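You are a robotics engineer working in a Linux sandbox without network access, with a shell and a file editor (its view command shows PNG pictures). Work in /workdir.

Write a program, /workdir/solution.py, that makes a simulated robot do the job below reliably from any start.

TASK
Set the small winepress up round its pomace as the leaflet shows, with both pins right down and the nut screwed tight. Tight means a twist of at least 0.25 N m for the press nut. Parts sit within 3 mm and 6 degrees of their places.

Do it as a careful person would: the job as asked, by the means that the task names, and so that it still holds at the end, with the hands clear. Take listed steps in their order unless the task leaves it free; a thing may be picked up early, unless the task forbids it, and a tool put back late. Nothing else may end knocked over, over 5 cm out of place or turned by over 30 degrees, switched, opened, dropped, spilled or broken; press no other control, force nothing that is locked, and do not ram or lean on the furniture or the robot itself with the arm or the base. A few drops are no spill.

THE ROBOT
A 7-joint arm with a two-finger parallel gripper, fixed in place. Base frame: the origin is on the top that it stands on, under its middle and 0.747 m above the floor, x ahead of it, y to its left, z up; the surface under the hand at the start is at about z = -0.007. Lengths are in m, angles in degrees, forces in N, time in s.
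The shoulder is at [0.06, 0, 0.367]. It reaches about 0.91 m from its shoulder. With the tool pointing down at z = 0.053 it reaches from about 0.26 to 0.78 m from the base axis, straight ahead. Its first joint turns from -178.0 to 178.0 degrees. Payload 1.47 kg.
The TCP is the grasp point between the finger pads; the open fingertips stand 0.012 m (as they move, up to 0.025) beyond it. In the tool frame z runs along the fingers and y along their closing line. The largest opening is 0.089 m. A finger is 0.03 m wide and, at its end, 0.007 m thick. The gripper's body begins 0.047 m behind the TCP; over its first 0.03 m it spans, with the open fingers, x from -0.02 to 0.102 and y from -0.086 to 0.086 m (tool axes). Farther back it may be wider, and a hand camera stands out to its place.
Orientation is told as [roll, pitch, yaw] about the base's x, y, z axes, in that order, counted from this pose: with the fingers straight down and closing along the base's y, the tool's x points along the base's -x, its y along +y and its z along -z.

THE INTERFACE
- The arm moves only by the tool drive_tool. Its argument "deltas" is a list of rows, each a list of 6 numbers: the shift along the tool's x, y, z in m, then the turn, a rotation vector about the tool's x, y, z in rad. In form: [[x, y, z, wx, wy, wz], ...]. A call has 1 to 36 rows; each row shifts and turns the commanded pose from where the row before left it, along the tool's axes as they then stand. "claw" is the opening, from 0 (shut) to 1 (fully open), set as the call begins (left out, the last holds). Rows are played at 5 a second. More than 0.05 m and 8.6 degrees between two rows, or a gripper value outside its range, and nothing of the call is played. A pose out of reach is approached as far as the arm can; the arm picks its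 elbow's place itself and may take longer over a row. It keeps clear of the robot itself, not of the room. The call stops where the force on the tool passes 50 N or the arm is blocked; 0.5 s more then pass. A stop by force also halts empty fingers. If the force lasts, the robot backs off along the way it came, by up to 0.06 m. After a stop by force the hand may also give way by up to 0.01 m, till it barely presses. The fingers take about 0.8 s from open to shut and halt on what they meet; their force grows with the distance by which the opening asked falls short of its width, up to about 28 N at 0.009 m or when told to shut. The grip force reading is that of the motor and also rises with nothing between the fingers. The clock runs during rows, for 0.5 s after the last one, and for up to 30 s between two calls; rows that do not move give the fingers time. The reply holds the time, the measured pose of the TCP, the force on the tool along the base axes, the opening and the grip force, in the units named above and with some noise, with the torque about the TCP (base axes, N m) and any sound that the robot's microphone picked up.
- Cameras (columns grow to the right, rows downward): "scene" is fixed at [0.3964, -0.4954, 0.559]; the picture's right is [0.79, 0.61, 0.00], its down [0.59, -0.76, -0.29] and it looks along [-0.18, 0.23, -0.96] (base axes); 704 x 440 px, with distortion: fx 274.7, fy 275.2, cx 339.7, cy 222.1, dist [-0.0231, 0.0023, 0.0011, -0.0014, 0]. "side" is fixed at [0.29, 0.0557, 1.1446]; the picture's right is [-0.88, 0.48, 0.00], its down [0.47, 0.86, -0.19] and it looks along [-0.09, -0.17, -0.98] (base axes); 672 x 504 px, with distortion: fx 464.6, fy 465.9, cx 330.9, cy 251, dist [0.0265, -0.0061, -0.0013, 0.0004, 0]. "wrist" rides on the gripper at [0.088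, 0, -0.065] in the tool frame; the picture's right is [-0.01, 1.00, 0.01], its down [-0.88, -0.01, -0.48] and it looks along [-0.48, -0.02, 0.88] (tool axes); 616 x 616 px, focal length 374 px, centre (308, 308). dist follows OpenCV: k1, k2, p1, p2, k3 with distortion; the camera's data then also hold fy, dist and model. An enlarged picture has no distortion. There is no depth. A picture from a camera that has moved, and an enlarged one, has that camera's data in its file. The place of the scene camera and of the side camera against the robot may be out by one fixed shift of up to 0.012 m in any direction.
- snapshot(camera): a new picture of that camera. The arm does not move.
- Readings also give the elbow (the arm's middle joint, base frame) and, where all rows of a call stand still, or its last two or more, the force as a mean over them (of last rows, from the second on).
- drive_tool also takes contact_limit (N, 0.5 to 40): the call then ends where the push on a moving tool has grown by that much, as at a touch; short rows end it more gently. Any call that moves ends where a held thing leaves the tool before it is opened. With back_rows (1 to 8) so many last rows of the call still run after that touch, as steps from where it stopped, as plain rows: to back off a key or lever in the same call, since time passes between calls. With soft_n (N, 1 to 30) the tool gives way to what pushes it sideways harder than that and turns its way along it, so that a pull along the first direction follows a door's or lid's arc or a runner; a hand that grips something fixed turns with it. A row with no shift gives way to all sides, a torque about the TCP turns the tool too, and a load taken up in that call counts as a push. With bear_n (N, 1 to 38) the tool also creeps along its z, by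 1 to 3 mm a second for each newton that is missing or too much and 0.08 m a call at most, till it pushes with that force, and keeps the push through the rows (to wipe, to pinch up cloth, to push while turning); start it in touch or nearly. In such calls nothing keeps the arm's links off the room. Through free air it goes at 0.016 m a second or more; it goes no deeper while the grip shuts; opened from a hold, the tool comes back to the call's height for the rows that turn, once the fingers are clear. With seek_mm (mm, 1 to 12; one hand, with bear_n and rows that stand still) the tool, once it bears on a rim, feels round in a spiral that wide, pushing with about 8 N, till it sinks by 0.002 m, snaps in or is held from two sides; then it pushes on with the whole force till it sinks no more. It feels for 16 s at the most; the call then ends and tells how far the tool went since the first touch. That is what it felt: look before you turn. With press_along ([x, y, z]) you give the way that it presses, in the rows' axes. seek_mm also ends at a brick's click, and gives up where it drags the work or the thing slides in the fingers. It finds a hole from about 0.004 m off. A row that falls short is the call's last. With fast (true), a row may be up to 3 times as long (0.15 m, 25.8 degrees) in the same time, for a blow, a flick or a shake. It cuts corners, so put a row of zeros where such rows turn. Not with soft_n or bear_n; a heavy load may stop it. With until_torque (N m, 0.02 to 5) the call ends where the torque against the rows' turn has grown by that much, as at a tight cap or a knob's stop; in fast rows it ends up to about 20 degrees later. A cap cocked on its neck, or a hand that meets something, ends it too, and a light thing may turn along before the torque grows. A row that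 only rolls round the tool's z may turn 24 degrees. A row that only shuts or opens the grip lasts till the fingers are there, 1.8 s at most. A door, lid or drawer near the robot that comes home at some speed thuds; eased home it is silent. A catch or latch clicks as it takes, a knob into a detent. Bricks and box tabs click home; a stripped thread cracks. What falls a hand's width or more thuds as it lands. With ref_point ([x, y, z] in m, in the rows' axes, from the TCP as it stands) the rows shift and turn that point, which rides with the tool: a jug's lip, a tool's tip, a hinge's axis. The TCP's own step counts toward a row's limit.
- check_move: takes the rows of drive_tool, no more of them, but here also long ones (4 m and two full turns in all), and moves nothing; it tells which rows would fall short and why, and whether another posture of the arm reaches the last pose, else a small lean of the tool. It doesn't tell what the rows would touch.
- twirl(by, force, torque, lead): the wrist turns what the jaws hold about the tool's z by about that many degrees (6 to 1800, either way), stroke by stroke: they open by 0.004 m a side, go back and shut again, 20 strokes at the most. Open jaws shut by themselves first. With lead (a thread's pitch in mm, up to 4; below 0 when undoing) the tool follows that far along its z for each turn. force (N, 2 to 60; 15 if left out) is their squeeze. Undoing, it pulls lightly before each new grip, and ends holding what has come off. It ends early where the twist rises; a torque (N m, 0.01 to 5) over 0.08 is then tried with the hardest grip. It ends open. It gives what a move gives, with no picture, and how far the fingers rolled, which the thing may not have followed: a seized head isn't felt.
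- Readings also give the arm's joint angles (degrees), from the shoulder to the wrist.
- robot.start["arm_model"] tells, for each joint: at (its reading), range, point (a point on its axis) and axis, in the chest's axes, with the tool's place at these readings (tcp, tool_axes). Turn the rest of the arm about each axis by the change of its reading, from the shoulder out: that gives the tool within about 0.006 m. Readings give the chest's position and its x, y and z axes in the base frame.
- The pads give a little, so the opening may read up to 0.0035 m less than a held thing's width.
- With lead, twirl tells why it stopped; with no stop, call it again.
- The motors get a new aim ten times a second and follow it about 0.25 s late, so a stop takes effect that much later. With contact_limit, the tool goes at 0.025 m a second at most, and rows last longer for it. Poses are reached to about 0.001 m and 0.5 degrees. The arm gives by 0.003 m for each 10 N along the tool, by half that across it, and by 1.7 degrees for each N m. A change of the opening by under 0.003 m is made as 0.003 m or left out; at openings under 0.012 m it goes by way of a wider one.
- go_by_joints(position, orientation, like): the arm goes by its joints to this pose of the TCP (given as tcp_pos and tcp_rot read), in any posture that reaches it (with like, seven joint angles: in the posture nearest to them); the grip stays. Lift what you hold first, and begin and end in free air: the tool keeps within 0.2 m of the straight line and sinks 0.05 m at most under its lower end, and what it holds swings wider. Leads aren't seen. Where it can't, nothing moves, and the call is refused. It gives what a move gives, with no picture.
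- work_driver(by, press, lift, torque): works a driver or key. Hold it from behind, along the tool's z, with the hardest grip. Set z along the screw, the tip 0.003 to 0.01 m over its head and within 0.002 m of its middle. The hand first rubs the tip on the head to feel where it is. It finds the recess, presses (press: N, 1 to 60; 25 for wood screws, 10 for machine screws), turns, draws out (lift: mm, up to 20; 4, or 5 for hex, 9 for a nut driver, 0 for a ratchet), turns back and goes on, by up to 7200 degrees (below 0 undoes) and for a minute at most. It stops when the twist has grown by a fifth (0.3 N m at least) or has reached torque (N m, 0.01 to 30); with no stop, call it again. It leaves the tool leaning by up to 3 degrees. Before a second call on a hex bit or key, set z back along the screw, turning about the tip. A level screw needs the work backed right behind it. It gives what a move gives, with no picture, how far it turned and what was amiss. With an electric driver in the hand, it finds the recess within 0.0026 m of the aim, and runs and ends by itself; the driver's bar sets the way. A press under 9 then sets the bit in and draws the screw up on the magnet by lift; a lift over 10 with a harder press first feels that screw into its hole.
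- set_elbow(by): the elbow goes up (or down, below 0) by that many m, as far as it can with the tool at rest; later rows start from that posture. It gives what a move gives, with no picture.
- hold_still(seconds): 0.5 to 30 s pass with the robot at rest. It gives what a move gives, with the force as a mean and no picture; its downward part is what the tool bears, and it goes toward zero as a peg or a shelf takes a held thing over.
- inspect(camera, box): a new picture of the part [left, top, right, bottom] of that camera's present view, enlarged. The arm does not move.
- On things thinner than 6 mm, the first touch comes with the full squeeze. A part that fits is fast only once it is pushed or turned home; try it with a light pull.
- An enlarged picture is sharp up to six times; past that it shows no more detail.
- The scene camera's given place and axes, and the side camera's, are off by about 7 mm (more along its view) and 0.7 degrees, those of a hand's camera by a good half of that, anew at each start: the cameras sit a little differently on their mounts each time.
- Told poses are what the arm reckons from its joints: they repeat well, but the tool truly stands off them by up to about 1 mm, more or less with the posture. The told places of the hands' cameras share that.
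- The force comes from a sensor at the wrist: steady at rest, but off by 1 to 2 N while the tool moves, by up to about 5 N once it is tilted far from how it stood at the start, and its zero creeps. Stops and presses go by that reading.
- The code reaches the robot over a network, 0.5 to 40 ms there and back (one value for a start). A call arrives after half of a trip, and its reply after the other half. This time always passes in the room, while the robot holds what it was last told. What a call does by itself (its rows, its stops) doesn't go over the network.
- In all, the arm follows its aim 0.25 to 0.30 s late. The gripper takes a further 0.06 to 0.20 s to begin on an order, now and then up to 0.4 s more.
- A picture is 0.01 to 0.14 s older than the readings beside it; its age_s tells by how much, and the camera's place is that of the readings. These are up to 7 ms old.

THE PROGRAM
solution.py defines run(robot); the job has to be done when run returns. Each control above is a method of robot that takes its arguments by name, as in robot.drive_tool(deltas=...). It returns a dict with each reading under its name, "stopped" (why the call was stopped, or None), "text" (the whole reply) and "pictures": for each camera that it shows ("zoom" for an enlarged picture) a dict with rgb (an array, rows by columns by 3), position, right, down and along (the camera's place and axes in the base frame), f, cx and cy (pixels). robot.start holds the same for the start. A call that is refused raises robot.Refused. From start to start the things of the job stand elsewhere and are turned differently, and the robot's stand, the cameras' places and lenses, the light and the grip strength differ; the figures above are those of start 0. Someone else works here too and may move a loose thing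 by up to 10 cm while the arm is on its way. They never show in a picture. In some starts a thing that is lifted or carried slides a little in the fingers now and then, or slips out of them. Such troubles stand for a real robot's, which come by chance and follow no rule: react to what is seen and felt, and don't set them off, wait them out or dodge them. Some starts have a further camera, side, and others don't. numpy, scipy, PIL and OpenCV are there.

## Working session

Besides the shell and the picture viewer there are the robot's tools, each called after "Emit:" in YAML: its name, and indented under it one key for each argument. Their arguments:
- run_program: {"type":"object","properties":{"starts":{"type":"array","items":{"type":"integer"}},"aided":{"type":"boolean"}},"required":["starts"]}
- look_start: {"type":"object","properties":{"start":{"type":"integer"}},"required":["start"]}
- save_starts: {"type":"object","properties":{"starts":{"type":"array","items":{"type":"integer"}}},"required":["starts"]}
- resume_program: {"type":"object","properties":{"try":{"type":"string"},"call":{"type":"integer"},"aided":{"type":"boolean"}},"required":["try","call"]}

Start 0 reads:
t: 0.0
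tcp_pos: [0.155, -0.391, 0.2947]
tcp_rot: [0.0, 0.0, 0.0]
contact_force: [0.0, 0.0, 0.0]
ft_torque: [0.0, 0.0, 0.0]
opening: 0.0889
finger_force: 0.3
joint angles: [-82.0, -10.7, 5.4, 134.0, 1.2, 56.7, 102.6]
elbow: [0.0639, 0.004, 0.665]
chest position: [0.0001, 0.0, 0.3669]
chest axes: [[1.0, 0.0002, 0.0], [-0.0002, 1.0, 0.0], [0.0, 0.0, 1.0]]
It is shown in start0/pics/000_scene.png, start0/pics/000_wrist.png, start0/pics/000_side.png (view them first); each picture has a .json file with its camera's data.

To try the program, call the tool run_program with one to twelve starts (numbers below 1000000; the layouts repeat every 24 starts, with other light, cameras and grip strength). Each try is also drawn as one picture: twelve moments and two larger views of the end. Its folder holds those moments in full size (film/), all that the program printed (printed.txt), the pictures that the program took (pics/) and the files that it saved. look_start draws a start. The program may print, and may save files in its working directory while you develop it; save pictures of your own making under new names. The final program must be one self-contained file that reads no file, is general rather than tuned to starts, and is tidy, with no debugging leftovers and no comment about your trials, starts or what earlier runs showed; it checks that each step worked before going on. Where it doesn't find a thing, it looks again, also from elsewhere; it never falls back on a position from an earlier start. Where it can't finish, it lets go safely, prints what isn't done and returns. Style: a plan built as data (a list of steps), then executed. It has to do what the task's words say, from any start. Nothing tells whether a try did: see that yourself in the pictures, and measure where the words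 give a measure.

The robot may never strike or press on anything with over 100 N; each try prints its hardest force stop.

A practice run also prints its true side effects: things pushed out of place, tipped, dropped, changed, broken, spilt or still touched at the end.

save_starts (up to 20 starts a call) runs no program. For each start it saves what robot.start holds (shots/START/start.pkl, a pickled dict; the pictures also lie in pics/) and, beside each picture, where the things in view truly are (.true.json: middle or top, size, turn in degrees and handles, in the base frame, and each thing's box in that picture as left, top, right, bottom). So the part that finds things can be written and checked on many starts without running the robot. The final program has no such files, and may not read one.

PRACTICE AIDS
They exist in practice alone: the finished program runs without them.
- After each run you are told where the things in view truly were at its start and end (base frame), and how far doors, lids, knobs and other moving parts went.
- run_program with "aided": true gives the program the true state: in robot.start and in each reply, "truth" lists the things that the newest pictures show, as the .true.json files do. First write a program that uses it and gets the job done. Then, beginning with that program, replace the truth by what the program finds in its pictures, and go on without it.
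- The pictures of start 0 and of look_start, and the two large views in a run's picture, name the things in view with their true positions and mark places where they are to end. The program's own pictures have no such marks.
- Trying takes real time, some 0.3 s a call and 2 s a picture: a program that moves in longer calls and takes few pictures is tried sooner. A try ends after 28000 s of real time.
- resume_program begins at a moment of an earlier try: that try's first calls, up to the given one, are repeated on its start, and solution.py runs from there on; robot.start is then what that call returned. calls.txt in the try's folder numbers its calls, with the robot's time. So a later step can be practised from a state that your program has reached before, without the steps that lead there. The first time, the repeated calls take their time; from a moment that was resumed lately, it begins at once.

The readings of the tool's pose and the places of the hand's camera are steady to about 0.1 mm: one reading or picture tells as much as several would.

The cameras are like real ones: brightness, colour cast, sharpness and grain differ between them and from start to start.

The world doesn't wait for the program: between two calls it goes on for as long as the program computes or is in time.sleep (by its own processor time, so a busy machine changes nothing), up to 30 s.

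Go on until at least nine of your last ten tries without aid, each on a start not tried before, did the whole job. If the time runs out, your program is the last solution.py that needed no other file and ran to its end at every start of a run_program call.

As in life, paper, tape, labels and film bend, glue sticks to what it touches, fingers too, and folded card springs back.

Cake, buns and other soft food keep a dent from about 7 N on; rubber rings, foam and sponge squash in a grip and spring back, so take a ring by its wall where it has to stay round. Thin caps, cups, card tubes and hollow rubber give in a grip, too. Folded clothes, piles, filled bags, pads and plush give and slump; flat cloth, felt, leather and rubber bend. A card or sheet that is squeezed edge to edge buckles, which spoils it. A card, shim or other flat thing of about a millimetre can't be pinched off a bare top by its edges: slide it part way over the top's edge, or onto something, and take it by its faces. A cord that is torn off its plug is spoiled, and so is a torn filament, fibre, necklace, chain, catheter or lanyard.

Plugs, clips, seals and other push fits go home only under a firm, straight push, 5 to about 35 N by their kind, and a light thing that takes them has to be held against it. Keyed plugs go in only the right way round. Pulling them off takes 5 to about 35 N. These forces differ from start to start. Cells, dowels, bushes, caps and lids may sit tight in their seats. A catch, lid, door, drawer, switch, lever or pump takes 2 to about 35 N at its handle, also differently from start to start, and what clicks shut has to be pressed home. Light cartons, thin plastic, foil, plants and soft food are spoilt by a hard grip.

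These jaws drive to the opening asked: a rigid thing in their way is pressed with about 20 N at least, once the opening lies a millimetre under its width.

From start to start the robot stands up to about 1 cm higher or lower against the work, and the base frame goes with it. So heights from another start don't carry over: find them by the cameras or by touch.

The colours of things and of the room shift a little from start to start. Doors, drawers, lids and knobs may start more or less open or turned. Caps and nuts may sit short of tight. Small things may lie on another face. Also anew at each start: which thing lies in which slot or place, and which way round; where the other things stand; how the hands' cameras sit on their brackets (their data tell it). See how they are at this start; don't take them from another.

```bash
cd /workdir; ls -laR . | head -50; cat start0/pics/*.json; nproc; python3 -c "import cv2,scipy,numpy;print(cv2.__version__,scipy.__version__,numpy.__version__)"; pip list 2>/dev/null
```

```text
.:
total 16
drwxr-xr-x  4 agent agent 4096 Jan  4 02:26 .
drwxr-xr-x 22 root  root  4096 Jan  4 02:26 ..
drwxr-xr-x  2 agent agent 4096 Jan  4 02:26 pics
drwxr-xr-x  3 agent agent 4096 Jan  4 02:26 start0

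./pics:
total 8
drwxr-xr-x 2 agent agent 4096 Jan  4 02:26 .
drwxr-xr-x 4 agent agent 4096 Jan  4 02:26 ..

./start0:
total 12
drwxr-xr-x 3 agent agent 4096 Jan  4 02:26 .
drwxr-xr-x 4 agent agent 4096 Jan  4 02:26 ..
drwxr-xr-x 2 agent agent 4096 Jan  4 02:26 pics

./start0/pics:
total 1448
drwxr-xr-x 2 agent agent   4096 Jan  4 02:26 .
drwxr-xr-x 3 agent agent   4096 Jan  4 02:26 ..
-rw-r--r-- 1 agent agent    275 Jan  1  1970 000_scene.json
-rw-r--r-- 1 agent agent 476141 Jan  1  1970 000_scene.png
-rw-r--r-- 1 agent agent    274 Jan  1  1970 000_side.json
-rw-r--r-- 1 agent agent 509585 Jan  1  1970 000_side.png
-rw-r--r-- 1 agent agent    200 Jan  1  1970 000_wrist.json
-rw-r--r-- 1 agent agent 469990 Jan  1  1970 000_wrist.png
{"position": [0.3964, -0.4954, 0.559], "right": [0.791, 0.6119, 0.0], "down": [0.5851, -0.7564, -0.2923], "along": [-0.1789, 0.2312, -0.9563], "f": 274.7, "cx": 339.7, "cy": 222.1, "fy": 275.2, "dist": [-0.0231, 0.0023, 0.0011, -0.0014, 0], "model": "radial", "age_s": 0.064}{"position": [0.29, 0.0557, 1.1446], "right": [-0.8759, 0.4825, 0.0], "down": [0.4738, 0.8601, -0.1889], "along": [-0.0912, -0.1655, -0.982], "f": 464.6, "cx": 330.9, "cy": 251.0, "fy": 465.9, "dist": [0.0265, -0.0061, -0.0013, 0.0004, 0], "model": "radial", "age_s": 0.076}{"position": [0.0676, -0.3911, 0.3587], "right": [0.0135, 0.9998, -0.0146], "down": [0.8785, -0.005, 0.4778], "along": [0.4777, -0.0193, -0.8784], "f": 373.6, "cx": 308.0, "cy": 308.0, "age_s": 0.053}2
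4.12.0 1.16.1 2.3.5
```

View /workdir/start0/pics/000_scene.png

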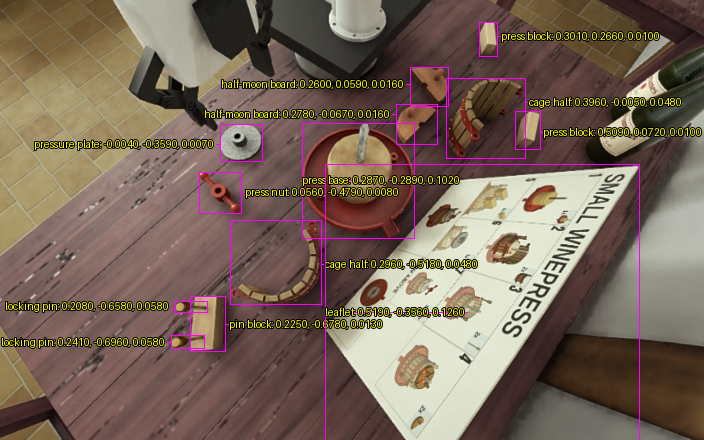

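View /workdir/start0/pics/000_wrist.png

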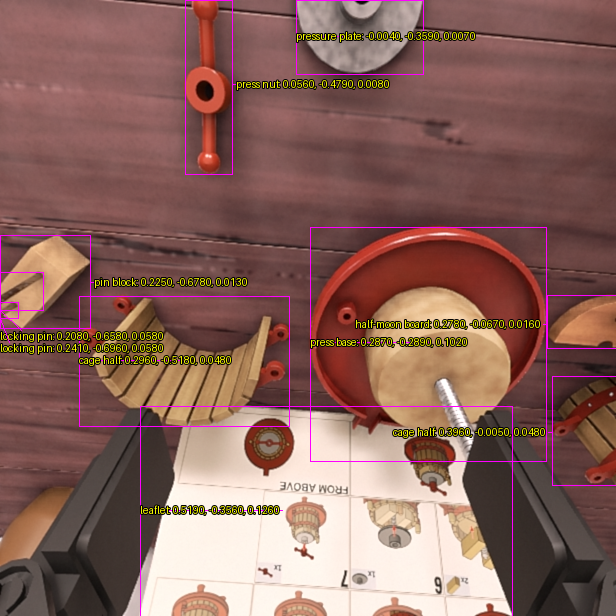

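View /workdir/start0/pics/000_side.png

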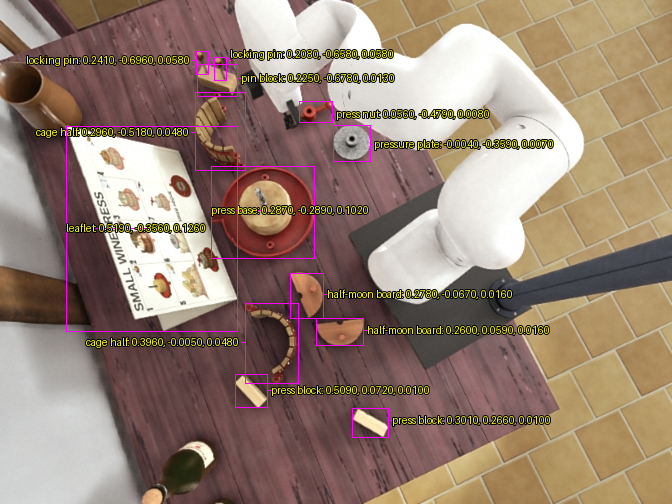

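Emit:
save_starts:
  starts: [0,1,2,3,4,5,6,7,8,9,10,11,12,13,14,15,16,17,18,19]

```text
shots/0: start.pkl, pics/000_scene.true.json, pics/000_wrist.true.json, pics/000_side.true.json
shots/1: start.pkl, pics/000_scene.true.json, pics/000_wrist.true.json, pics/000_side.true.json
shots/2: start.pkl, pics/000_scene.true.json, pics/000_wrist.true.json, pics/000_side.true.json
shots/3: start.pkl, pics/000_scene.true.json, pics/000_wrist.true.json, pics/000_side.true.json
shots/4: start.pkl, pics/000_scene.true.json, pics/000_wrist.true.json, pics/000_side.true.json
shots/5: start.pkl, pics/000_scene.true.json, pics/000_wrist.true.json, pics/000_side.true.json
shots/6: start.pkl, pics/000_scene.true.json, pics/000_wrist.true.json, pics/000_side.true.json
shots/7: start.pkl, pics/000_scene.true.json, pics/000_wrist.true.json, pics/000_side.true.json
shots/8: start.pkl, pics/000_scene.true.json, pics/000_wrist.true.json, pics/000_side.true.json
shots/9: start.pkl, pics/000_scene.true.json, pics/000_wrist.true.json, pics/000_side.true.json
shots/10: start.pkl, pics/000_scene.true.json, pics/000_wrist.true.json, pics/000_side.true.json
shots/11: start.pkl, pics/000_scene.true.json, pics/000_wrist.true.json, pics/000_side.true.json
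shots/12: start.pkl, pics/000_scene.true.json, pics/000_wrist.true.json, pics/000_side.true.json
shots/13: start.pkl, pics/000_scene.true.json, pics/000_wrist.true.json, pics/000_side.true.json
shots/14: start.pkl, pics/000_scene.true.json, pics/000_wrist.true.json, pics/000_side.true.json
shots/15: start.pkl, pics/000_scene.true.json, pics/000_wrist.true.json, pics/000_side.true.json
shots/16: start.pkl, pics/000_scene.true.json, pics/000_wrist.true.json, pics/000_side.true.json
shots/17: start.pkl, pics/000_scene.true.json, pics/000_wrist.true.json, pics/000_side.true.json
shots/18: start.pkl, pics/000_scene.true.json, pics/000_wrist.true.json, pics/000_side.true.json
shots/19: start.pkl, pics/000_scene.true.json, pics/000_wrist.true.json, pics/000_side.true.json
```

Emit:
save_starts:
  starts: [20,21,22,23]

```text
shots/20: start.pkl, pics/000_scene.true.json, pics/000_wrist.true.json, pics/000_side.true.json
shots/21: start.pkl, pics/000_scene.true.json, pics/000_wrist.true.json, pics/000_side.true.json
shots/22: start.pkl, pics/000_scene.true.json, pics/000_wrist.true.json, pics/000_side.true.json
shots/23: start.pkl, pics/000_scene.true.json, pics/000_wrist.true.json, pics/000_side.true.json
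```

```bash
cd /workdir; cat shots/0/pics/000_scene.true.json; echo; python3 -c "
import pickle
s=pickle.load(open('shots/0/start.pkl','rb'))
for k,v in s.items():
    if k=='pictures':
        for c,p in v.items(): print(c,{a:(b if a!='rgb' else b.shape) for a,b in p.items()})
    else: print(k,v)
"; ls shots/0/pics
```

```text
{"time_s": 0.0, "things": [{"name": "press base", "centre": [0.287, -0.289, 0.102], "size": [0.226, 0.251, 0.218], "yaw": -113.0, "tilt": 0, "foot_top_z": [-0.007, 0.211], "box": [302, 123, 414, 238]}, {"name": "cage half", "centre": [0.396, -0.005, 0.048], "size": [0.187, 0.08, 0.11], "yaw": -97.0, "tilt": 0, "foot_top_z": [-0.007, 0.103], "box": [446, 78, 525, 158]}, {"name": "cage half", "centre": [0.296, -0.518, 0.048], "size": [0.187, 0.08, 0.11], "yaw": 80.0, "tilt": 0, "foot_top_z": [-0.007, 0.103], "box": [230, 220, 321, 304]}, {"name": "locking pin", "centre": [0.208, -0.658, 0.058], "size": [0.016, 0.016, 0.119], "yaw": -140.0, "tilt": 1, "foot_top_z": [-0.002, 0.117], "box": [175, 301, 207, 312]}, {"name": "locking pin", "centre": [0.241, -0.696, 0.058], "size": [0.016, 0.016, 0.119], "yaw": -141.0, "tilt": 1, "foot_top_z": [-0.002, 0.117], "box": [171, 335, 204, 348]}, {"name": "half-moon board", "centre": [0.278, -0.067, 0.016], "size": [0.116, 0.057, 0.045], "yaw": -95.0, "tilt": 0, "foot_top_z": [-0.007, 0.038], "box": [396, 104, 437, 144]}, {"name": "press block", "centre": [0.509, 0.072, 0.01], "size": [0.024, 0.078, 0.034], "yaw": 16.0, "tilt": 0, "foot_top_z": [-0.007, 0.027], "box": [515, 111, 540, 149]}, {"name": "half-moon board", "centre": [0.26, 0.059, 0.016], "size": [0.116, 0.057, 0.045], "yaw": 158.0, "tilt": 0, "foot_top_z": [-0.007, 0.038], "box": [410, 67, 448, 106]}, {"name": "press block", "centre": [0.301, 0.266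, 0.01], "size": [0.024, 0.078, 0.034], "yaw": 32.0, "tilt": 0, "foot_top_z": [-0.007, 0.027], "box": [479, 22, 497, 56]}, {"name": "pressure plate", "centre": [-0.004, -0.359, 0.007], "size": [0.096, 0.096, 0.028], "yaw": 171.0, "tilt": 0, "foot_top_z": [-0.007, 0.021], "box": [220, 124, 262, 161]}, {"name": "press nut", "centre": [0.056, -0.479, 0.008], "size": [0.127, 0.03, 0.03], "yaw": -6.0, "tilt": 0, "foot_top_z": [-0.007, 0.023], "box": [199, 172, 241, 213]}, {"name": "pin block", "centre": [0.225, -0.678, 0.013], "size": [0.09, 0.04, 0.04], "yaw": -50.0, "tilt": 0, "foot_top_z": [-0.007, 0.033], "box": [190, 296, 225, 351]}, {"name": "leaflet", "centre": [0.519, -0.356, 0.126], "size": [0.42, 0.193, 0.265], "yaw": -95.0, "tilt": 0, "foot_top_z": [-0.007, 0.258], "box": [325, 164, 639, 463]}]}
stopped None
text t: 0.0
tcp_pos: [0.155, -0.391, 0.2947]
tcp_rot: [0.0, 0.0, 0.0]
contact_force: [0.0, 0.0, 0.0]
ft_torque: [0.0, 0.0, 0.0]
opening: 0.0889
finger_force: 0.3
joint angles: [-82.0, -10.7, 5.4, 134.0, 1.2, 56.7, 102.6]
elbow: [0.0639, 0.004, 0.665]
chest position: [0.0001, 0.0, 0.3669]
chest axes: [[1.0, 0.0002, 0.0], [-0.0002, 1.0, 0.0], [0.0, 0.0, 1.0]]
t 0.0
tcp_pos [0.155, -0.391, 0.2947]
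tcp_rot [0.0, 0.0, 0.0]
contact_force [0.0, 0.0, 0.0]
ft_torque [0.0, 0.0, 0.0]
opening 0.0889
finger_force 0.3
joint angles [-82.0, -10.7, 5.4, 134.0, 1.2, 56.7, 102.6]
elbow [0.0639, 0.004, 0.665]
chest position [0.0001, 0.0, 0.3669]
chest axes [[1.0, 0.0002, 0.0], [-0.0002, 1.0, 0.0], [0.0, 0.0, 1.0]]
scene {'position': array([ 0.3964, -0.4954,  0.559 ]), 'right': array([0.791 , 0.6119, 0.    ]), 'down': array([ 0.5851, -0.7564, -0.2923]), 'along': array([-0.1789,  0.2312, -0.9563]), 'f': 274.7, 'cx': 339.7, 'cy': 222.1, 'fy': 275.2, 'dist': array([-0.0231,  0.0023,  0.0011, -0.0014,  0.    ]), 'model': 'radial', 'age_s': 0.064, 'rgb': (440, 704, 3)}
wrist {'position': array([ 0.0676, -0.3911,  0.3587]), 'right': array([ 0.0135,  0.9998, -0.0146]), 'down': array([ 0.8785, -0.005 ,  0.4778]), 'along': array([ 0.4777, -0.0193, -0.8784]), 'f': 373.6, 'cx': 308.0, 'cy': 308.0, 'age_s': 0.053, 'rgb': (616, 616, 3)}
side {'position': array([0.29  , 0.0557, 1.1446]), 'right': array([-0.8759,  0.4825,  0.    ]), 'down': array([ 0.4738,  0.8601, -0.1889]), 'along': array([-0.0912, -0.1655, -0.982 ]), 'f': 464.6, 'cx': 330.9, 'cy': 251.0, 'fy': 465.9, 'dist': array([ 0.0265, -0.0061, -0.0013,  0.0004,  0.    ]), 'model': 'radial', 'age_s': 0.076, 'rgb': (504, 672, 3)}
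arm_model {'at': [-81.96, -10.72, 5.37, 133.97, 1.22, 56.67, 102.63], 'range': [[-175.0, 175.0], [-116.0, 118.0], [-175.0, 175.0], [-3.0, 181.0], [-175.0, 175.0], [-95.0, 178.0], [-175.0, 175.0]], 'point': [[0.06, 0.0, 0.0], [0.06, 0.0, 0.0], [0.0524, 0.054, 0.2879], [0.0644, 0.0038, 0.2976], [0.1381, -0.3167, 0.1744], [0.1381, -0.3167, 0.1744], [0.1548, -0.3909, 0.0775]], 'axis': [[0.0, 0.0, 1.0], [0.9902, 0.1398, 0.0], [-0.026, 0.1842, 0.9826], [0.973, 0.2303, -0.0174], [0.1833, -0.8156, -0.5488], [0.9757, 0.219, 0.0004], [0.0005, -0.0007, -1.0]], 'slides': [False, False, False, False, False, False, False], 'tcp': [0.1549, -0.391, -0.0723], 'tool_axes': [[-1.0, -0.0004, -0.0005], [-0.0004, 1.0, -0.0007], [0.0005, -0.0007, -1.0]]}
000_scene.json
000_scene.png
000_scene.true.json
000_side.json
000_side.png
000_side.true.json
000_wrist.json
000_wrist.png
000_wrist.true.json
```

```bash
cd /workdir; mkdir -p dev; python3 -c "
from PIL import Image
for k in range(2):
  W=Image.new('RGB',(704*3,440*4))
  for i in range(12):
    W.paste(Image.open(f'shots/{i+12*k}/pics/000_scene.png'),((i%3)*704,(i//3)*440))
  W.save(f'dev/scenes{k}.png')
"
```

```text
(no output)
```

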